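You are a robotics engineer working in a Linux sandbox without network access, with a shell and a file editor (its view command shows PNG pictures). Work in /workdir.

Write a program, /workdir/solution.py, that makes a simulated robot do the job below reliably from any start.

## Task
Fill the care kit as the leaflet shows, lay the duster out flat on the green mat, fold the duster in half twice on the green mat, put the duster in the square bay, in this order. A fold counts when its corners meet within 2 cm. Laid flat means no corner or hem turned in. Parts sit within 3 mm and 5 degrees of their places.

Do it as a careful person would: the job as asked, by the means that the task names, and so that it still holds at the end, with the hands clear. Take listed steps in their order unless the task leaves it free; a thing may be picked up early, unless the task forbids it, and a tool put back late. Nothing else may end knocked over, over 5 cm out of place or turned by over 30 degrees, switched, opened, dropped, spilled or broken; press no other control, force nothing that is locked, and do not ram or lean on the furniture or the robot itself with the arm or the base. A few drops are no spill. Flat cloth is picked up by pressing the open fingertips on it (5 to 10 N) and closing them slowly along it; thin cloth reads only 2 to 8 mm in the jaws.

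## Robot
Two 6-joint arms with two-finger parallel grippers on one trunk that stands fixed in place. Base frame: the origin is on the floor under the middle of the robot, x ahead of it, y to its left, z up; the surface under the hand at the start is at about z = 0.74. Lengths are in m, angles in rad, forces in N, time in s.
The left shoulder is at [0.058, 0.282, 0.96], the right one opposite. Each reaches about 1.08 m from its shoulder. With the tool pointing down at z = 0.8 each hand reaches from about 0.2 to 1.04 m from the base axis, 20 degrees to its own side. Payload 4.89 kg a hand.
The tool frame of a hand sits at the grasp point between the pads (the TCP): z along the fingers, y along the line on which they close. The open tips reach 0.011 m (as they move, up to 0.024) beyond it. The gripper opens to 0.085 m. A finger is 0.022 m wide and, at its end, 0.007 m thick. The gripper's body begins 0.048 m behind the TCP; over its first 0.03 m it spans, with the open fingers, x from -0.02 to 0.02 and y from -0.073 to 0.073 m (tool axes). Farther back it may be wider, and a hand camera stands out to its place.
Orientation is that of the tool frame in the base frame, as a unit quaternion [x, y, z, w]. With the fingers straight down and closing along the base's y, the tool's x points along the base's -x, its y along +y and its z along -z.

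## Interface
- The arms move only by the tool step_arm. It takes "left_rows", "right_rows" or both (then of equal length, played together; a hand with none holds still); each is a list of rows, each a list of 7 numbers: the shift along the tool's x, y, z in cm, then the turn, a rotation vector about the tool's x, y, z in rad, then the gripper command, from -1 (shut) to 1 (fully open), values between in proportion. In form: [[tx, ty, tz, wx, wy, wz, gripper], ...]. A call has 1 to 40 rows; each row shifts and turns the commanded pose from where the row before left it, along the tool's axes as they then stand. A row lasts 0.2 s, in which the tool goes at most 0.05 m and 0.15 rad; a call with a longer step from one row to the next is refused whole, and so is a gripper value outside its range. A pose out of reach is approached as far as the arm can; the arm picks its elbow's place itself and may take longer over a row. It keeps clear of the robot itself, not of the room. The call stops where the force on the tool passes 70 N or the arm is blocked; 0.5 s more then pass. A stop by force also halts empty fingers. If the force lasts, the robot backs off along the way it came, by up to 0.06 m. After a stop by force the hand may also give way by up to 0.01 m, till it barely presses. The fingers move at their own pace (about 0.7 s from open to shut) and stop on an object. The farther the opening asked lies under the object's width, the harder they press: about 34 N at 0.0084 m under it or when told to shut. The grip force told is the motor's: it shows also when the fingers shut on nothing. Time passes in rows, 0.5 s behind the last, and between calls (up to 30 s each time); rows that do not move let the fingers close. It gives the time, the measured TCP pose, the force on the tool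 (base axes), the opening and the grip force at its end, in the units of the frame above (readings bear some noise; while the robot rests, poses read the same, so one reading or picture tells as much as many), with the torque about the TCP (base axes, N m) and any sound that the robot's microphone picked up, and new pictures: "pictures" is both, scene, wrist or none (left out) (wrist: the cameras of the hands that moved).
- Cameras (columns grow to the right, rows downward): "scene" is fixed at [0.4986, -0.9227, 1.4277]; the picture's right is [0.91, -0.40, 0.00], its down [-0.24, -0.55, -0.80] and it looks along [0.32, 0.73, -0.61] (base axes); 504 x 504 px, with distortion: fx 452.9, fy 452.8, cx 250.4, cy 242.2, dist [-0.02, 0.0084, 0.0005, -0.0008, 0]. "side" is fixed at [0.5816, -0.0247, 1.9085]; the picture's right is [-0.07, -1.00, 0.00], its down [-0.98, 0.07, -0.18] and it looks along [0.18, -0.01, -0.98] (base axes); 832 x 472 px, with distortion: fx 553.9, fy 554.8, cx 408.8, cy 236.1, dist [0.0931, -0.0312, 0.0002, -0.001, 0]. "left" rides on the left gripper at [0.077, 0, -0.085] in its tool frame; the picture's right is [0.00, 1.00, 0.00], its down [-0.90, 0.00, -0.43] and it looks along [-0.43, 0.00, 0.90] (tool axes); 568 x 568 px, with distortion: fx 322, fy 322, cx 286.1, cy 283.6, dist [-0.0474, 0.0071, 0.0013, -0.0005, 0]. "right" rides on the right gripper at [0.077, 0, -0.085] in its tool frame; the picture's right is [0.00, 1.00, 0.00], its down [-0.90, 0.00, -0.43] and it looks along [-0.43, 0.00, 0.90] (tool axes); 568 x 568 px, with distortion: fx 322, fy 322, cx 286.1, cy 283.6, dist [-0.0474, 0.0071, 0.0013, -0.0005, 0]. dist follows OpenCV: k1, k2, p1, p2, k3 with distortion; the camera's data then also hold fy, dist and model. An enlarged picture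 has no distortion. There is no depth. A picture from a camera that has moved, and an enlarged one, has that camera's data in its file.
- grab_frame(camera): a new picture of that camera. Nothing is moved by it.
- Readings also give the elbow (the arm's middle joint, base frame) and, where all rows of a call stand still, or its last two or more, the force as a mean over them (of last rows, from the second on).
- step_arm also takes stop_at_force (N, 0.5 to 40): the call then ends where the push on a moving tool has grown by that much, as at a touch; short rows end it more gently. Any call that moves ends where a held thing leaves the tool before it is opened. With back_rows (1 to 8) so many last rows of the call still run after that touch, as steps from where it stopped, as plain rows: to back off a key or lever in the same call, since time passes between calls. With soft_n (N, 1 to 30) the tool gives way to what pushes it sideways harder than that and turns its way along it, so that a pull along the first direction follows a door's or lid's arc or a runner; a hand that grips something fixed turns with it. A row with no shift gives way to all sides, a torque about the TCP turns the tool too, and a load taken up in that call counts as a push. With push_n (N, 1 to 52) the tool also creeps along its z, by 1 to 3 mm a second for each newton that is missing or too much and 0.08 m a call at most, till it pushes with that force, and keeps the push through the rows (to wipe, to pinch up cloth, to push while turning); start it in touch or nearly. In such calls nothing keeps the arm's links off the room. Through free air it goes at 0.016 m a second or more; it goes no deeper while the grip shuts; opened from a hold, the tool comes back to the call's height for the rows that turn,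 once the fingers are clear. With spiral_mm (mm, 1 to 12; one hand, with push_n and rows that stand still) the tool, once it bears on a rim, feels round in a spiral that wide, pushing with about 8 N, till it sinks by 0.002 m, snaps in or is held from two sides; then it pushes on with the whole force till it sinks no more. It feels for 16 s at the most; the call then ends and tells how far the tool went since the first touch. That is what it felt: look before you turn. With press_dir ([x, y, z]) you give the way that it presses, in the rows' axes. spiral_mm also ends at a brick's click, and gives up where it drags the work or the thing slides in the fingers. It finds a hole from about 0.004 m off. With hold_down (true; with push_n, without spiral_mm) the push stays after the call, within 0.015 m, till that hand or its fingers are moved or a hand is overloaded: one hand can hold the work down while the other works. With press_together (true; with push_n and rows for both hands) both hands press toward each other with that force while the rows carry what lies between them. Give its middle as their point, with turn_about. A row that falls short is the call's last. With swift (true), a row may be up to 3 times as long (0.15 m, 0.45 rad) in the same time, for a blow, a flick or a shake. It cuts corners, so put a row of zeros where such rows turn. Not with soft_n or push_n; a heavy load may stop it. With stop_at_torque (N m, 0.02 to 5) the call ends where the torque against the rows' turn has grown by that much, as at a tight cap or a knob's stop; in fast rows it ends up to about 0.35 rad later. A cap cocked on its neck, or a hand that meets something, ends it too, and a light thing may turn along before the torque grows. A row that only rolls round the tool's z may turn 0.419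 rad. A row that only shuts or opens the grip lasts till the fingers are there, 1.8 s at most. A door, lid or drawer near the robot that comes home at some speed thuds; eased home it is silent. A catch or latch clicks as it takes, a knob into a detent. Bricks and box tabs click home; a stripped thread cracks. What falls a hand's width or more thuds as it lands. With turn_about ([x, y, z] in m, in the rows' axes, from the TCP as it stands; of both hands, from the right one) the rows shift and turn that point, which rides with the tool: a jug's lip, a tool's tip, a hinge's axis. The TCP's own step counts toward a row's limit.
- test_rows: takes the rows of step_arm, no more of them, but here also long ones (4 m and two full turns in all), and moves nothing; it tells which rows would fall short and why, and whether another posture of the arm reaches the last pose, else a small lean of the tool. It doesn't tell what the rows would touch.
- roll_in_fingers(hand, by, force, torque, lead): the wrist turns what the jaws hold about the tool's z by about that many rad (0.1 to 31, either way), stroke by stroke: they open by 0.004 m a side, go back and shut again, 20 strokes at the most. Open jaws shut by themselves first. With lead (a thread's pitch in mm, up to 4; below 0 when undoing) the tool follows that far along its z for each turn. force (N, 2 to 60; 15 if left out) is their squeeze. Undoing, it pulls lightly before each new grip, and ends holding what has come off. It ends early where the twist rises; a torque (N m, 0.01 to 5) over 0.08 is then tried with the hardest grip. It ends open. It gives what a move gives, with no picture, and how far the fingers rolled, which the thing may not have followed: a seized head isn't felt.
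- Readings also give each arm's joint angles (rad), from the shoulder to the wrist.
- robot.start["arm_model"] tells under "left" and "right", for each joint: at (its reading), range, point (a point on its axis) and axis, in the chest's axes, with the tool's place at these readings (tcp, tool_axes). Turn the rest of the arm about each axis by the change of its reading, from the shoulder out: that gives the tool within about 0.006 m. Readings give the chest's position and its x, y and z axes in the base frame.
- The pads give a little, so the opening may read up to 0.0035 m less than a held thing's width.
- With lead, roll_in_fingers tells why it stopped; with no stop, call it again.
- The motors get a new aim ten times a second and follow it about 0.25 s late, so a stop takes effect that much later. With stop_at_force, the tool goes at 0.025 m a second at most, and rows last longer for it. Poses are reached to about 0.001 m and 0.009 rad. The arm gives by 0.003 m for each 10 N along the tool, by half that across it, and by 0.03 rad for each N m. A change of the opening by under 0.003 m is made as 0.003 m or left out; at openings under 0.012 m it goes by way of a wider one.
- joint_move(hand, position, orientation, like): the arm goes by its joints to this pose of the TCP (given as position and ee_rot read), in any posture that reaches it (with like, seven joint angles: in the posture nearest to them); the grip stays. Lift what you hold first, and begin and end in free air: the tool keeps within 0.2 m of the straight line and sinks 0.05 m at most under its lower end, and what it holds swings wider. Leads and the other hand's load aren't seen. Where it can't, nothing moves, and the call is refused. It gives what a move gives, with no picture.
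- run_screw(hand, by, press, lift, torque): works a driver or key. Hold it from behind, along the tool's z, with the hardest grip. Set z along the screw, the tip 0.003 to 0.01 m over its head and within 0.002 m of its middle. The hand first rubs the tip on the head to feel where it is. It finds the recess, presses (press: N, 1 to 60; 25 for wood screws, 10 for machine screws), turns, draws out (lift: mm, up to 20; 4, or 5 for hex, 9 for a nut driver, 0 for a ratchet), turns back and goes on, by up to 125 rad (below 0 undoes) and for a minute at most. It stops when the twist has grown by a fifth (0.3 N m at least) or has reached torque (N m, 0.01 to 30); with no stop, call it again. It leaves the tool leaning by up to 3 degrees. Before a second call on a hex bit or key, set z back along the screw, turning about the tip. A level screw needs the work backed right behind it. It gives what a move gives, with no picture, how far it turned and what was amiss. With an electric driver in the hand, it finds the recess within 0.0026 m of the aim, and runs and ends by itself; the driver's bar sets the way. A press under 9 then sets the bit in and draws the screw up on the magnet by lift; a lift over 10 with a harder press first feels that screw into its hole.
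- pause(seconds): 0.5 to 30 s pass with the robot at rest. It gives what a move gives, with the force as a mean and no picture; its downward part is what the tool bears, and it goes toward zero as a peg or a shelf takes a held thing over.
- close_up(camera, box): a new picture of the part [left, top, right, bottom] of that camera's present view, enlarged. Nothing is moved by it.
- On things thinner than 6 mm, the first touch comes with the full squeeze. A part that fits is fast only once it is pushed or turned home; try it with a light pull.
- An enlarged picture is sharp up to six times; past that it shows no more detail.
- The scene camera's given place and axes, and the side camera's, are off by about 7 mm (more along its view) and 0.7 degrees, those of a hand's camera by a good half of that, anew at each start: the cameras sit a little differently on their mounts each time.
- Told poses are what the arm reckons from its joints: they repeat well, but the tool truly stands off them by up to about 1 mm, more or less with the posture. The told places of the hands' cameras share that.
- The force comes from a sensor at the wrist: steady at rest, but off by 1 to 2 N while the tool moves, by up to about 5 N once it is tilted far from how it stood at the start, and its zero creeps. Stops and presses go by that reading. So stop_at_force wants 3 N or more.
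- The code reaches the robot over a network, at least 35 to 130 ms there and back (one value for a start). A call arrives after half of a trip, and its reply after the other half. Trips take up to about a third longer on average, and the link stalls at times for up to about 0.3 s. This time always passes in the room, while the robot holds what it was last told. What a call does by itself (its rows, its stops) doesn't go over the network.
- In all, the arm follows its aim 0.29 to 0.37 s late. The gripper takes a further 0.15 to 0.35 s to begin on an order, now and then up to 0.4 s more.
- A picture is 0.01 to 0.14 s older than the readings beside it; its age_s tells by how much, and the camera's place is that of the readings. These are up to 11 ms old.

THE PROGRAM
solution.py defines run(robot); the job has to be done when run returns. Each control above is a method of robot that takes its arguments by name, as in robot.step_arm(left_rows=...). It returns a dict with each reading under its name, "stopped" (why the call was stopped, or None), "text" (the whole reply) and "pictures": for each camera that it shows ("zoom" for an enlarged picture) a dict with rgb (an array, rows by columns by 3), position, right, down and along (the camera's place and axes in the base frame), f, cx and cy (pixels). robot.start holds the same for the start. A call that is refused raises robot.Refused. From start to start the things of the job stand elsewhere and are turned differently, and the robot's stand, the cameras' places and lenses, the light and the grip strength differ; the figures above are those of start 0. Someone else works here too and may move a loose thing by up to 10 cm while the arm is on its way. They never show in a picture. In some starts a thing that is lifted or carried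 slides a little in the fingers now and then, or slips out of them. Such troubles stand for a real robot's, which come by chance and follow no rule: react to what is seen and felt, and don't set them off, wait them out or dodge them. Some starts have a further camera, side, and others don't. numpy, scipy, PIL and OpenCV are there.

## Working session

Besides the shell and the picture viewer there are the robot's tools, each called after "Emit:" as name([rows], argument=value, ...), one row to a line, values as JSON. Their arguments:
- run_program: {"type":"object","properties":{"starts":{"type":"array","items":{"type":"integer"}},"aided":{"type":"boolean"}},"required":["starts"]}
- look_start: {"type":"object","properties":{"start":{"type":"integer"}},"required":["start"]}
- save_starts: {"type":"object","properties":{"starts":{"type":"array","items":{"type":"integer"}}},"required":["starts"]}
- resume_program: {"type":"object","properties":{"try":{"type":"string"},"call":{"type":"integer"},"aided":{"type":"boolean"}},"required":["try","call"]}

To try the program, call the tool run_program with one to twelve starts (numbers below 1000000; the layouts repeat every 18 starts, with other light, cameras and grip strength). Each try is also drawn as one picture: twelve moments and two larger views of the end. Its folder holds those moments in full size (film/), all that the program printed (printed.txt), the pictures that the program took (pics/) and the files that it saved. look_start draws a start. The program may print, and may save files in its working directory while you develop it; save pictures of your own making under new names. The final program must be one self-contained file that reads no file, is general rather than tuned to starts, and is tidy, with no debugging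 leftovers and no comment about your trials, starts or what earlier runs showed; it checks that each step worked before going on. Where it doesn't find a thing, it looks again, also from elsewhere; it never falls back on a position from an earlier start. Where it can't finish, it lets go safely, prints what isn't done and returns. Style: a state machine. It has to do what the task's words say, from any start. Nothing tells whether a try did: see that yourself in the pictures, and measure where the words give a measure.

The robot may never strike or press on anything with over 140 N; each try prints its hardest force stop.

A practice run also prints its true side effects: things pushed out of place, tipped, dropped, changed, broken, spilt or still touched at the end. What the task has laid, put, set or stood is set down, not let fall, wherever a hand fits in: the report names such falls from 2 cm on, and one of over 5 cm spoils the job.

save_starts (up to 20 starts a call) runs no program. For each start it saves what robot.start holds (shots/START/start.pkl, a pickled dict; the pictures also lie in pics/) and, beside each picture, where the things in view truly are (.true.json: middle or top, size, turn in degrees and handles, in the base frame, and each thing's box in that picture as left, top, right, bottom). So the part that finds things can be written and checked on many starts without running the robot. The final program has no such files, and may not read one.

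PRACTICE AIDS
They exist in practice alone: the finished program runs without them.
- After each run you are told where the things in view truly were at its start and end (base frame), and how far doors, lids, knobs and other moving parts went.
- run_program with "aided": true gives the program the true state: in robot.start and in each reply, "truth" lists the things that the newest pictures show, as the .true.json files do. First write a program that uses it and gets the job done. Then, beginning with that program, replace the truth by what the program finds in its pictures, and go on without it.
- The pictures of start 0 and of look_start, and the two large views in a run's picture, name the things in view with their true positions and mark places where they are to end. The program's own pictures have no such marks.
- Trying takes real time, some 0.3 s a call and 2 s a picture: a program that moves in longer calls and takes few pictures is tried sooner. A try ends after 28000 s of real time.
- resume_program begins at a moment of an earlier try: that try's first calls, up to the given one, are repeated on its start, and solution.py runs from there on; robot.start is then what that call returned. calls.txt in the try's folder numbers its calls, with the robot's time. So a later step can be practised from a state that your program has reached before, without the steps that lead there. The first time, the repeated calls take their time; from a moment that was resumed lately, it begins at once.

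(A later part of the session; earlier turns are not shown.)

```bash
cd /workdir; cat src/q_cloth.py src/r_duster.py src/y_run.py
```

```text
# ---------------------------------------------------------------- handling cloth

# Where the fingertips are to meet, along which line they close, and from what opening.
Pinch = namedtuple("Pinch", "xy closing gap stay", defaults=(0.05,))
HANG = 0.315


def reach_at(height):
    """How far from its foot an upright hand reaches with its TCP so high over the bench."""
    return np.interp(height, (0.03, 0.13, 0.33, 0.43), (0.912, 0.895, 0.835, 0.775))


class Cloth:
    """Pinching, carrying and letting go of cloth, with one hand or two. Places are those of the fingertips."""

    def __init__(self, station):
        self.station, self.arms = station, station.arms
        self.yaw = {}

    def tips(self, hand):
        return self.arms.place(hand) + self.arms.turn(hand).apply(tip_reach(self.arms.gap[hand]) * UP)

    def aim(self, hand, xy, height, gap=SHUT, level=False, **options):
        """Fingertips to a place, the hand leaning outward as far as it must to reach it.

        With level it leans only in the way that keeps both fingertips equally low.
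        """
        out = np.asarray(xy[:2]) - ARM_FOOT[hand]
        way = heading(self.yaw[hand]) if level else unit(out)
        share = way @ unit(out)
        lean = max(norm(out) - reach_at(height + 0.025), 0) / 0.22 * share / max(share ** 2, 0.05)
        lean = np.clip(lean, -0.6, 0.6) if level else min(lean, 0.95)
        turn = tool(self.yaw[hand], lean * way)
        return Aim(lifted(xy, height + 0.011 * abs(np.sin(lean))) - turn.apply(tip_reach(gap) * UP), turn, gap, **options)

    def holds(self, hand):
        return self.arms.gap[hand] == SHUT and self.arms.width(hand) > 0.0007

    def pinch(self, pinches, push=8, over=0.02):
        """Presses the open fingertips on the cloth and closes them along it. Tells whether all hands hold cloth."""
        arms = self.arms
        for hand, pinch in pinches.items():
            outward = -SIDE[hand] * 1.0
            self.yaw[hand] = outward + wrap(bearing(pinch.closing) - np.pi / 2 - outward, np.pi)
            if len(pinches) == 1:
                self.station.make_room(hand, pinch.xy)
        above = {h: self.aim(h, p.xy, over, p.gap, level=True) for h, p in pinches.items()}
        if not arms.together({h: arms.approach(h, a.place, a.turn, a.gap) for h, a in above.items()}):
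            return False
        arms.together({h: [self.aim(h, p.xy, 0.003, p.gap, level=True, speed=CREEP)] for h, p in pinches.items()},
                      stop_at_force=4)
        arms.together({h: [Aim(rows=2)] for h in pinches}, push_n=push)
        arms.together({h: self.stroke(h, p, p.gap, 0.013) + [Aim(gap=SHUT, rows=2)] for h, p in pinches.items()}, push_n=push)
        return all(map(self.holds, pinches))

    def stroke(self, hand, pinch, first, last):
        """Aims that change the opening slowly, the hand following so that the finger on the inner side stays."""
        shift = np.append(pinch.stay * (first - last) / 2 * pinch.closing, 0.0)
        return [Aim(self.arms.place(hand) + share * shift, gap=first + share * (last - first))
                for share in (0.25, 0.5, 0.75, 1.0)]

    def carry(self, ways, **options):
        """Leads the fingertips along ways, lists of (xy, height). Tells whether the cloth is still held."""
        done = self.arms.together({h: [self.aim(h, *point, **options) for point in way] for h, way in ways.items()})
        return done and all(map(self.holds, ways))

    def let_go(self, gaps, push=0):
        """Lowers the hands to the bench, opens them to these gaps, pressing on the cloth if so told, and lifts them."""
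        arms = self.arms
        here = {h: self.tips(h) for h in gaps}
        arms.together({h: [self.aim(h, here[h], min(here[h][2] - BENCH_Z, 0.025), level=True)] for h in gaps})
        arms.together({h: [self.aim(h, here[h], 0.004, level=True, speed=CREEP)] for h in gaps}, stop_at_force=3)
        if push:
            arms.together({h: [Aim(rows=2)] for h in gaps}, push_n=push)
            arms.together({h: self.stroke(h, p, 0.008, p.gap + V.get('wider', 0.01)) + [Aim()] for h, p in gaps.items()}, push_n=push)
        else:
            arms.together({h: [Aim(gap=p.gap)] for h, p in gaps.items()})
        arms.together({h: [Aim(arms.place(h) + rise * UP, speed=speed) for rise, speed in ((0.02, 0.05), (0.07, CARRY))]
                       for h in gaps})


# ---------------------------------------------------------------- spreading the duster

class Spreading:
    """The states that lay the duster out flat on the mat."""

    def __init__(self, station, then):
        self.station, self.arms, self.then = station, station.arms, then
        self.cloth = Cloth(station)
        self.shape = self.pair = self.held = self.last = None
        self.last_seen = None
        self.rounds = 0

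    @property
    def home(self):
        """Where the middle of the flat duster is to be: on the mat, and in reach of both hands."""
        return self.station.on_mat(-0.027, np.clip(-0.25 * self.station.mat[1], -0.022, 0.022))

    # ---- states

    def survey(self):
        """Looks at the duster and decides what it needs."""
        self.rounds += 1
        if self.rounds > 30:
            raise Trouble("the duster cannot be laid flat")
        before, self.shape = self.shape, self.find()
        if self.is_flat(self.shape):
            return self.then
        stuck = self.last == "hem" and self.shape.area < min(before.area + 0.04, 0.7)
        cost, self.pair = self.best_pair(self.shape)
        return self.lay_by_hem if cost < 5.5 and not stuck else self.lay_by_corner

    def lay_by_corner(self):
        """Hangs the duster from one tip and draws it out sideways: its far end is then a true corner."""
        cloth, shape = self.cloth, self.shape
        hand, tip = min(((h, t) for h in HANDS for t in shape.tips), key=lambda pick: self.tip_cost(*pick))
        pinch = self.nip(tip)
        side, x = SIDE[hand], self.home[0] - 0.01
        start = max(self.home[1] - 0.11, -0.13) if hand == "left" else self.home[1] + 0.25
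        self.last = None
        if cloth.pinch({hand: pinch}, over=0.04) and cloth.carry({hand: [(pinch.xy, 0.1)]}):
            self.station.rest(HANDS[hand == "left"])
            cloth.yaw[hand] = 0.0
            if cloth.carry({hand: [((x, start + side * 0.25), 0.3), ((x, start + side * 0.17), 0.44)]}):
                self.shake({hand: (0.0, 0.1, 0.0)})
                if cloth.carry({hand: [((x, start), 0.40), ((x, start + side * 0.03), 0.33), ((x, start + side * 0.38), 0.02)]}):
                    self.last = "corner"
                self.last_seen = np.array([x, start + side * 0.19])
        self.held = cloth.tips(hand)[:2]
        cloth.let_go({hand: pinch})
        return self.survey

    def lay_by_hem(self):
        """Hangs the duster from two tips, pulled taut, and draws it out over the mat with the same face up."""
        cloth, (left, right) = self.cloth, self.pair
        along = unit(left.xy - right.xy)
        inward = across(along) * np.sign(across(along) @ (self.shape.middle - left.xy))
        square = [abs(tip.angle - np.pi / 2) < 0.45 and tip.inward @ unit(inward - SIDE[hand] * along) > 0.93
                  for hand, tip in zip(HANDS, self.pair)]
        clean = all(square) and abs(norm(left.xy - right.xy) - DUSTER_SIDE) < 0.012
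        pinches = {hand: self.hem_pinch(tip.xy, -SIDE[hand] * along, inward) if clean else self.nip(tip)
                   for hand, tip in zip(HANDS, self.pair)}
        half = norm(pinches["left"].xy - pinches["right"].xy) / 2 - (0.001 if clean else 0.008)
        ahead = -np.sign(inward[0])
        middle = self.home + (0.0, 0.0 if clean else 0.03 - 0.15 * self.station.mat[1])

        def both(*points):
            return {h: [(middle + (ahead * x, SIDE[h] * half), height) for x, height in points] for h in HANDS}

        push, self.last = 0, None
        if cloth.pinch(pinches) and cloth.carry({h: [(p.xy, 0.08)] for h, p in pinches.items()}):
            cloth.yaw = {h: -SIDE[h] * np.pi / 2 if clean else
                         cloth.yaw[h] + wrap(np.pi / 2 - bearing(along)) for h in HANDS}
            if cloth.carry(both((0.0, 0.25), (-0.10, HANG))):
                half = half if clean else self.pull_taut()
                middle = middle + (0.0, max(half - 0.15, 0))
                if cloth.carry(both((-0.16, HANG - 0.02), (-0.15, HANG - 0.05), (0.07, 0.05), (0.11, 0.012))):
                    push, self.last, self.last_seen = V.get('release', 4), "hem", middle
                    if clean:
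                        pinches = {h: p._replace(closing=np.array([-ahead, 0.0])) for h, p in pinches.items()}
        self.held = (cloth.tips("left") + cloth.tips("right"))[:2] / 2
        cloth.let_go(pinches, push * clean)
        return self.survey

    # ---- looking

    def find(self):
        """The duster's whole outline."""
        station = self.station
        plan = Plan(station.on_mat(0.06, 0.0), 0.32, 0.75, 0.002)
        places = [station.on_mat(0.06, 0.3), self.home, station.on_mat(0.0, -0.35), station.on_mat(0.0, 0.5)]
        for place in [self.last_seen] * (self.last_seen is not None) + places:
            views = [self.look_at(place)]
            shape = Shape(views, plan)
            if shape.found and len(shape.unseen):
                place = shape.unseen.mean(0)
                views.append(self.look_at(place, np.pi / 2 * (place[0] > shape.middle[0])))
                shape = Shape(views, plan)
            if shape.found:
                self.last_seen = shape.middle
                return shape
        raise Trouble("the duster is not to be seen")

    def look_at(self, xy, turned=0.0):
        hand = HANDS[int(xy[1] < 0)]
        return self.station.look(hand, (max(xy[0], 0.7), xy[1] + SIDE[hand] * 0.02), 0.33, -SIDE[hand] * turned)

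    def is_flat(self, shape):
        pose, half = shape.fit_box()
        square = placed(box_outline(DUSTER_SIDE / 2, DUSTER_SIDE / 2, 31)[0], pose)
        on_mat = np.abs(placed(shape.outline - self.station.mat[:2], (0, 0, -self.station.mat[2]))).max() < MAT_SIDE / 2
        return on_mat and shape.area > 0.96 and shape.gap_to(square).max() < 0.011

    # ---- planning

    def tip_cost(self, hand, tip):
        """Far ends of the duster are likely to be corners; the one that trailed last is a clean one."""
        far = norm(tip.xy - self.held) if self.last == "corner" else self.shape.span_from(tip.xy)
        beyond = max(stretch_of(hand, tip.xy + 0.012 * tip.inward) - 0.912, 0)
        return 0.05 * max(tip.angle - 1.6, 0) - far + 3 * beyond + 0.08 * (hand == "right")

    def best_pair(self, shape):
        """The two tips, left one first, that are most like the ends of one hem, and how unlike they are."""
        best = np.inf, None
        for left in shape.tips:
            for right in shape.tips:
                hem = left.xy - right.xy
                if hem[1] < 0.55 * norm(hem) or not 0.23 < norm(hem) < 0.37:
                    continue
                sides = (shape.outline - left.xy) @ across(unit(hem))
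                cost = abs(norm(hem) - 0.297) / 0.02 + min(sides.max(), -sides.min()) / 0.03 + abs(unit(hem)[0])
                for hand, tip in zip(HANDS, (left, right)):
                    diagonal = shape.span_from(tip.xy) > 0.385
                    cost += min(abs(tip.angle - np.pi / 2) / 0.4, 0.5 if diagonal else 2.5)
                    cost += max(stretch_of(hand, tip.xy + 0.015 * tip.inward) - 0.925, 0) / 0.01
                    cost += max(self.station.mat[1] - 0.18 - tip.xy[1], 0) / 0.005
                if self.held is not None and norm(left.xy - hem / 2 - self.held) < 0.06:
                    cost += 1.0
                best = min(best, (cost, (left, right)), key=lambda option: option[0])
        return best

    def nip(self, tip):
        """A small pinch that takes a tip and little else."""
        return Pinch(tip.xy + V.get('nip', 0.013) * tip.inward, tip.inward, V.get('nipgap', 0.04))

    def hem_pinch(self, corner, along, inward):
        """A pinch at a flat corner, from which the hem runs along and the cloth lies inward."""
        gap = V.get('gap', 0.036)
        return Pinch(corner + V.get('along', 0.012) * along + (gap / 2 + V.get('inset', 0.006)) * inward, inward, gap, 1.0)

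    # ---- handling

    def shake(self, swings):
        rows = {hand + "_rows": [[*(way * 100 * self.arms.turn(hand).inv().apply(swing)).tolist(), 0, 0, 0, -1]
                                 for way in (1, -1) * 3] for hand, swing in swings.items()}
        self.arms.reading = self.arms.robot.step_arm(**rows, swift=True)

    def pull_taut(self):
        """Moves the hands apart until the cloth pulls. Gives half their distance."""
        arms = self.arms
        arms.together({h: [Aim(arms.place(h) + (0, SIDE[h] * 0.05, 0), speed=CREEP / 2)] for h in HANDS}, stop_at_force=3)
        return (self.cloth.tips("left") - self.cloth.tips("right"))[1] / 2 - 0.003


# ---------------------------------------------------------------- the state machine

def run(robot):
    station = Station(robot)
    spreading = Spreading(station, None)
    kit = Kit(station, spreading.survey)

    def prepare():
        station.find_mat()
        for hand in HANDS:
            station.calibrate(hand)
        return kit.find_part

    state = prepare
    try:
        while state is not None:
            state = state()
    except (Trouble, robot.Refused) as trouble:
        print("Not done:", trouble)
    station.rest(*HANDS)
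```

```bash
cd /workdir; cat src/b_view.py src/e_shape.py src/d_tray.py
```

```text
# ---------------------------------------------------------------- pictures

class View:
    """A picture with its camera.

    mount corrects the camera's told place (shift and turn, in its own axes); bench is the tone
    in which this camera shows the bench.
    """

    def __init__(self, picture, on_hand=True, mount=None, bench=None):
        self.rgb = np.asarray(picture["rgb"], np.float32)
        self.tone = tones(cv2.GaussianBlur(self.rgb, (0, 0), 0.8)) - (0.0 if bench is None else bench)
        self.likeness = {}
        self.told_place = np.asarray(picture["position"], float)
        self.told_axes = np.column_stack([picture[k] for k in ("right", "down", "along")])
        self.focal = np.array([picture["f"], picture.get("fy", picture["f"])], float)
        self.centre = np.array([picture["cx"], picture["cy"]], float)
        self.dist = np.asarray(picture.get("dist", np.zeros(5)), float)
        self.on_hand = on_hand
        self.set_mount(np.zeros(6) if mount is None else mount)

    def set_mount(self, mount):
        self.place = self.told_place + self.told_axes @ mount[:3]
        self.axes = self.told_axes @ Rot.from_rotvec(mount[3:]).as_matrix()

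    def _slopes(self, points):
        local = (np.asarray(points, float) - self.place) @ self.axes
        return local[..., :2] / np.maximum(local[..., 2:], 1e-3)

    def pixels(self, points):
        slopes = np.clip(self._slopes(points), -2, 2)
        x, y = slopes[..., 0], slopes[..., 1]
        k1, k2, p1, p2, k3 = self.dist
        r2 = x * x + y * y
        k = 1 + r2 * (k1 + r2 * (k2 + r2 * k3))
        bent = np.stack([x * k + 2 * p1 * x * y + p2 * (r2 + 2 * x * x),
                         y * k + p1 * (r2 + 2 * y * y) + 2 * p2 * x * y], -1)
        return bent * self.focal + self.centre

    def sees(self, points):
        """Which points lie in the picture and clear of the hand's own open fingers."""
        uv, slopes = self.pixels(points), self._slopes(points)
        rows, columns = self.rgb.shape[:2]
        seen = (uv > 1).all(-1) & (uv < (columns - 2, rows - 2)).all(-1)
        seen &= (np.abs(slopes) < 1.5).all(-1)
        if self.on_hand:
            seen &= (slopes[..., 1] < 0.11) | (np.abs(slopes[..., 0]) < 0.27) & (slopes[..., 1] < 0.55)
        return seen

    def at(self, uv, image=None):
        """Interpolated picture values at these pixels."""
        image = self.rgb if image is None else image
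        flat = np.asarray(uv, np.float32).reshape(-1, 2)
        padded = np.pad(flat, ((0, -len(flat) % 1024), (0, 0))).reshape(-1, 1024, 2)
        values = cv2.remap(image, padded, None, cv2.INTER_LINEAR, borderMode=cv2.BORDER_REPLICATE)
        return values.reshape(-1, *image.shape[2:])[:len(flat)].reshape(uv.shape[:-1] + image.shape[2:])

    def colours(self, points):
        return self.at(self.pixels(points))

    def onto(self, uv, z):
        """Where the rays through these pixels meet the level z."""
        slopes = cv2.undistortPoints(((uv - self.centre) / self.focal).reshape(-1, 1, 2),
                                     np.eye(3), self.dist).reshape(-1, 2)
        rays = np.column_stack([slopes, np.ones(len(slopes))]) @ self.axes.T
        return self.place[:2] + rays[:, :2] * ((z - self.place[2]) / rays[:, 2])[:, None]


class Plan:
    """A patch of the bench seen from straight above: rows run along x, columns along y."""

    def __init__(self, centre, half_x, half_y, cell):
        self.cell = cell
        self.origin = np.asarray(centre[:2], float) - (half_x, half_y)
        shape = int(2 * half_x / cell) + 1, int(2 * half_y / cell) + 1
        self.xy = self.origin + cell * np.moveaxis(np.indices(shape), 0, -1)

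    def draw(self, view, height=0.0):
        points = lifted(self.xy, height)
        return view.colours(points), view.sees(points)

    def cells(self, xy):
        index = np.rint((np.asarray(xy) - self.origin) / self.cell).astype(int)
        index = np.clip(index, 0, np.subtract(self.xy.shape[:2], 1))
        return index[..., 0], index[..., 1]

    def outline(self, mask):
        """The outer border of the mask's largest piece, anticlockwise as seen from above."""
        borders, _ = cv2.findContours(mask.astype(np.uint8), cv2.RETR_EXTERNAL, cv2.CHAIN_APPROX_NONE)
        border = self.origin + self.cell * max(borders, key=cv2.contourArea)[:, 0, ::-1]
        return border if cv2.contourArea(border.astype(np.float32), True) > 0 else border[::-1]


RED, BLUE, LIGHT = np.eye(3)


def tones(rgb):
    """Log colour: red over green, blue over green, and brightness."""
    logs = np.log(rgb + 4.0)
    return np.stack([logs[..., 0] - logs[..., 1], logs[..., 2] - logs[..., 1], logs[..., 1]], -1)


def is_green(rgb):
    tone = tones(rgb)
    return (tone[..., 0] < -0.22) & (tone[..., 1] < 0.12) & (rgb[..., 1] > 25)


def is_wood(rgb):
    tone = tones(rgb)
    return ((tone[..., 0] > 0.1) & (tone[..., 0] < 0.48) & (tone[..., 1] < -0.28)
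            & (tone[..., 1] > -0.85) & (rgb[..., 0] > 70))


def largest(mask):
    labels, count = ndimage.label(mask)
    if not count:
        return mask
    return labels == 1 + np.argmax(np.bincount(labels.ravel())[1:])


def disc(radius):
    return cv2.getStructuringElement(cv2.MORPH_ELLIPSE, (2 * radius + 1, 2 * radius + 1))


def morph(mask, operation, radius):
    return cv2.morphologyEx(mask.astype(np.uint8), operation, disc(radius)) > 0


def find_steps(view, image, points, normals, reach):
    """Looks across each space point, within reach along its plane normal, for a rise in image.

    Gives the pixels of the steepest rises and their slopes, zero where there is none.
    """
    centre = view.pixels(points)
    way = view.pixels(points + 0.001 * np.pad(normals, ((0, 0), (0, 1)))) - centre
    span = int(np.ceil(min(reach * 2000 * np.median(norm(way)), 200))) + 4
    offsets = np.arange(-span, span + 1) / 2
    uv = centre[:, None] + unit(way)[:, None] * offsets[:, None]
    beside = unit(across(way))[:, None, None] * np.arange(-2, 3)[:, None]
    profile = view.at(uv[:, :, None] + beside, image.astype(np.float32)).mean(2)
    score = ndimage.gaussian_filter1d(profile, 2.0, axis=1, order=1, mode="nearest")
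    peak = 1 + np.argmax(score[:, 1:-1], axis=1)
    rows = np.arange(len(points))
    before, top, after = (score[rows, peak + k] for k in (-1, 0, 1))
    shift = np.clip(0.5 * (before - after) / np.minimum(before - 2 * top + after, -1e-6), -1, 1)
    edge = centre + unit(way) * (offsets[peak] + shift / 2)[:, None]
    return edge, np.where(view.sees(points) & (top >= before) & (top >= after), top, 0.0)


# ---------------------------------------------------------------- the mat

def spot_mat(views):
    """Rough pose of the green mat from any pictures, or None."""
    plan = Plan((0.8, 0.0), 0.45, 0.8, 0.005)
    votes = np.zeros(plan.xy.shape[:2], np.float32)
    for view in views:
        rgb, seen = plan.draw(view)
        votes += seen * (is_green(rgb) * 1.0 - is_wood(rgb))
    size = int(MAT_SIDE / plan.cell)
    best, pose = 0.25 * size * size, None
    for yaw in np.radians(np.arange(-44, 45, 2)):
        stencil = np.zeros((2 * size + 1, 2 * size + 1), np.float32)
        cv2.fillConvexPoly(stencil, cv2.boxPoints(((size, size), (size, size), -np.degrees(yaw))).round().astype(int), 1)
        score = cv2.filter2D(votes, -1, stencil * size * size / stencil.sum(), borderType=cv2.BORDER_CONSTANT)
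        if score.max() > best:
            best = score.max()
            pose = np.append(plan.xy[np.unravel_index(score.argmax(), score.shape)], yaw)
    return pose


def fit_mat(views, pose, mount=None):
    """Fits the mat's edges. Without a given mount, the camera's mount is fitted too.

    Gives (mat pose, mount), or None where too little of the edges is found.
    """
    local, local_normals = box_outline(MAT_SIDE / 2, MAT_SIDE / 2, 70, trim=0.004)
    free = mount is None
    state = np.concatenate([pose, [0.0], np.zeros(6) if free else mount])
    anchor = state[3:].copy()
    give = np.array([0.0005] + [0.004] * 3 + [0.008] * 3) * (1 if free else 1e-3)
    for reach in (0.025, 0.005, 0.003):
        found = []
        for view in views:
            view.set_mount(state[4:])
            points = lifted(placed(local, state[:3]))
            normals = placed(local_normals, (0, 0, state[2]))
            edge, score = find_steps(view, view.rgb @ (1, 0, -1), points, normals, reach)
            on_bench = view.onto(edge, BENCH_Z)
            good = ((score > 2) & is_green(view.colours(lifted(on_bench - 0.004 * normals)))
                    & is_wood(view.colours(lifted(on_bench + 0.004 * normals))))
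            if good.sum() > 10:
                found.append((view, edge[good], local_normals[good]))
        if not found or np.abs(np.concatenate([f[2] for f in found])).sum(0).min() < 20:
            return None

        def misses(s):
            out = [0.0005 * (s[3:] - anchor) / give]
            for view, edge, outward in found:
                view.set_mount(s[4:])
                offset = view.onto(edge, BENCH_Z) - s[:2]
                out.append(np.sum(offset * placed(outward, (0, 0, s[2])), -1) - MAT_SIDE / 2 - s[3])
            return np.concatenate(out)

        state = least_squares(misses, state, loss="soft_l1", f_scale=0.0005, x_scale=0.001, max_nfev=25).x
    if np.median(np.abs(misses(state))) > 0.001:
        return None
    return state[:3], state[4:]


# ---------------------------------------------------------------- the duster's outline

# A pointed place of the outline: its angle, and the direction in which the cloth lies from it.
Tip = namedtuple("Tip", "xy angle inward")


def is_yellow(view):
    red, blue = view.tone @ RED, view.tone @ BLUE
    return (red + 0.3 * blue < -0.07) & (blue < 0.04) & (red > -0.26) & (red < 0.17)


class Shape:
    """The duster as seen from above, from one or more views."""

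    def __init__(self, views, plan):
        points = lifted(plan.xy, 0.003)
        votes, seen = np.zeros((2, *plan.xy.shape[:2]))
        for view in views:
            sees = view.sees(points)
            votes += sees * (view.at(view.pixels(points), is_yellow(view).astype(np.float32)) - 0.49)
            seen += sees
        mask = largest(morph(morph(votes > 0, cv2.MORPH_CLOSE, 1), cv2.MORPH_OPEN, 1))
        mask = ndimage.binary_fill_holes(mask)
        self.area = mask.sum() * plan.cell ** 2 / DUSTER_SIDE ** 2
        self.found = self.area > 0.03
        if self.found:
            self.unseen = plan.xy[morph(mask, cv2.MORPH_DILATE, 3) & (seen == 0)]
            self.middle = plan.xy[mask].mean(0)
            self.outline = self.even_outline(plan.outline(mask))
            self.tips = self.find_tips()

    @staticmethod
    def even_outline(border):
        """The border, smoothed and with a point every 2 mm."""
        border = ndimage.gaussian_filter1d(border, 1.0, axis=0, mode="wrap")
        closed = np.vstack([border, border[:1]])
        run = np.append(0, np.cumsum(norm(np.diff(closed, axis=0))))
        return np.column_stack([np.interp(np.arange(0, run[-1], 0.002), run, axis) for axis in closed.T])

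    def angles(self, arm):
        """At each point of the outline: the inner angle between the points so far on and back, and its middle."""
        on, back = (np.roll(self.outline, way * int(arm / 0.002), 0) - self.outline for way in (-1, 1))
        start = np.arctan2(on[:, 1], on[:, 0])
        angle = (np.arctan2(back[:, 1], back[:, 0]) - start) % (2 * np.pi)
        return angle, start + angle / 2

    def find_tips(self):
        sharp = self.angles(0.014)[0]
        angle, middle = self.angles(0.028)
        both = sharp + angle
        peaks = (both == ndimage.minimum_filter1d(both, 21, mode="wrap")) & (both < np.radians(295))
        return [Tip(self.outline[i], angle[i], heading(middle[i])) for i in np.flatnonzero(peaks)]

    def span_from(self, xy):
        return norm(self.outline - xy).max()

    def gap_to(self, points):
        return norm(np.asarray(points)[..., None, :] - self.outline).min(-1)

    def fit_box(self):
        """The rectangle that the outline follows: its pose and its half sides."""
        centre, size, degrees = cv2.minAreaRect(self.outline.astype(np.float32))
        yaw = wrap(np.radians(degrees), np.pi / 2)
        size = size if abs(wrap(np.radians(degrees) - yaw, np.pi)) < 0.1 else size[::-1]

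        def misses(s):
            return np.max(np.abs(placed(self.outline - s[:2], (0, 0, -s[2]))) - s[3:], axis=1)

        box = least_squares(misses, [*centre, yaw, *np.divide(size, 2)], loss="cauchy", f_scale=0.003, x_scale=0.001).x
        return box[:3], box[3:]


# ---------------------------------------------------------------- the tray

TRAY_HALF = np.array([0.15, 0.105])
TRAY_WALL, TRAY_HEIGHT, TRAY_FLOOR = 0.004, 0.022, 0.005
INSERT_HEIGHT, INSERT_EDGE = 0.017, 0.06
BAY_MIDDLE = np.array([-0.042, 0.0])


def spot_tray(view, mat):
    """Rough pose of the tray, its pockets at the far end, or None."""
    plan = Plan(placed((0.0, -0.33), mat), 0.3, 0.3, 0.003)
    points = lifted(plan.xy, INSERT_HEIGHT)
    felt, hide = (view.at(view.pixels(points), likeness(view, paint)) for paint in ("felt", "rosewood"))
    votes = view.sees(points) * (2 * np.maximum(felt, hide) - 1).astype(np.float32)
    size = TRAY_HALF[::-1] * 2 / plan.cell
    best, pose = 0.3 * size.prod(), None
    for yaw in mat[2] + np.radians(np.arange(-40, 41, 2)):
        stencil = np.zeros((131, 131), np.float32)
        cv2.fillConvexPoly(stencil, cv2.boxPoints(((65, 65), size, -np.degrees(yaw))).round().astype(int), 1)
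        score = cv2.filter2D(votes, -1, stencil * size.prod() / stencil.sum(), borderType=cv2.BORDER_CONSTANT)
        if score.max() > best:
            best = score.max()
            pose = np.append(plan.xy[np.unravel_index(score.argmax(), score.shape)], yaw)
    return pose


def tray_edges(view, pose, empty):
    """Edges of the tray as (image that rises across them, points, normals, least slope, weight)."""
    rim, outward = box_outline(*(TRAY_HALF - TRAY_WALL), 40, trim=0.01)
    facing = np.sum((view.place[:2] - placed(rim, pose)) * placed(outward, (0, 0, pose[2])), -1) < 0
    foot = np.where(rim[:, 0] > INSERT_EDGE, INSERT_HEIGHT, TRAY_FLOOR)
    not_felt = ~morph(np.abs(view.tone @ RED + 0.1) < 0.14, cv2.MORPH_OPEN, 3)
    yield not_felt, np.column_stack([rim, np.where(facing, foot, TRAY_HEIGHT)]), outward, 0.05, 0.3
    step = np.column_stack([np.full(30, INSERT_EDGE), np.linspace(-0.09, 0.09, 30), np.full(30, INSERT_HEIGHT)])
    yield view.rgb.sum(-1), step, np.tile((1.0, 0.0), (30, 1)), 2.0, 0.5
    for part in empty:
        if part.round:
            outward = ring(48)
            border = outward * (part.width / 2 + 0.0006)
        else:
            border, outward = box_outline(0.0367, 0.0157, 12, trim=0.003)
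        points = np.column_stack([border + part.pocket, np.full(len(border), INSERT_HEIGHT)])
        yield view.rgb.sum(-1), points, outward, 2.0, 1.0


def fit_tray(view, pose, empty):
    """Fits the tray's walls and the pockets of the parts in empty. Gives its pose, or None.

    The tray's level is left a little free: that takes up the camera's error in depth.
    """
    state = np.append(pose, 0.0)
    for reach in (0.012, 0.005, 0.002, 0.0015):
        rows = []
        for image, local, normals, least, weight in tray_edges(view, state, empty):
            points = lifted(placed(local, state), state[3]) + local[:, 2:] * UP
            edge, slope = find_steps(view, image, points, placed(normals, (0, 0, state[2])), reach)
            rows.append(np.hstack([edge, local, weight * normals])[slope > least])
        edge, local, normals = np.split(np.concatenate(rows), (2, 5), axis=1)
        if np.abs(normals).sum(0).min() < 8:
            return None

        def misses(s):
            off = view.onto(edge, BENCH_Z + s[3] + local[:, 2]) - placed(local, s)
            return np.append(np.sum(off * placed(normals, (0, 0, s[2])), -1), 0.05 * s[3])

        state = least_squares(misses, state, loss="cauchy", f_scale=reach / 6, x_scale=0.001, max_nfev=25).x
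    return state[:3] if np.median(np.abs(misses(state))) < 0.0004 and abs(state[3]) < 0.008 else None
```

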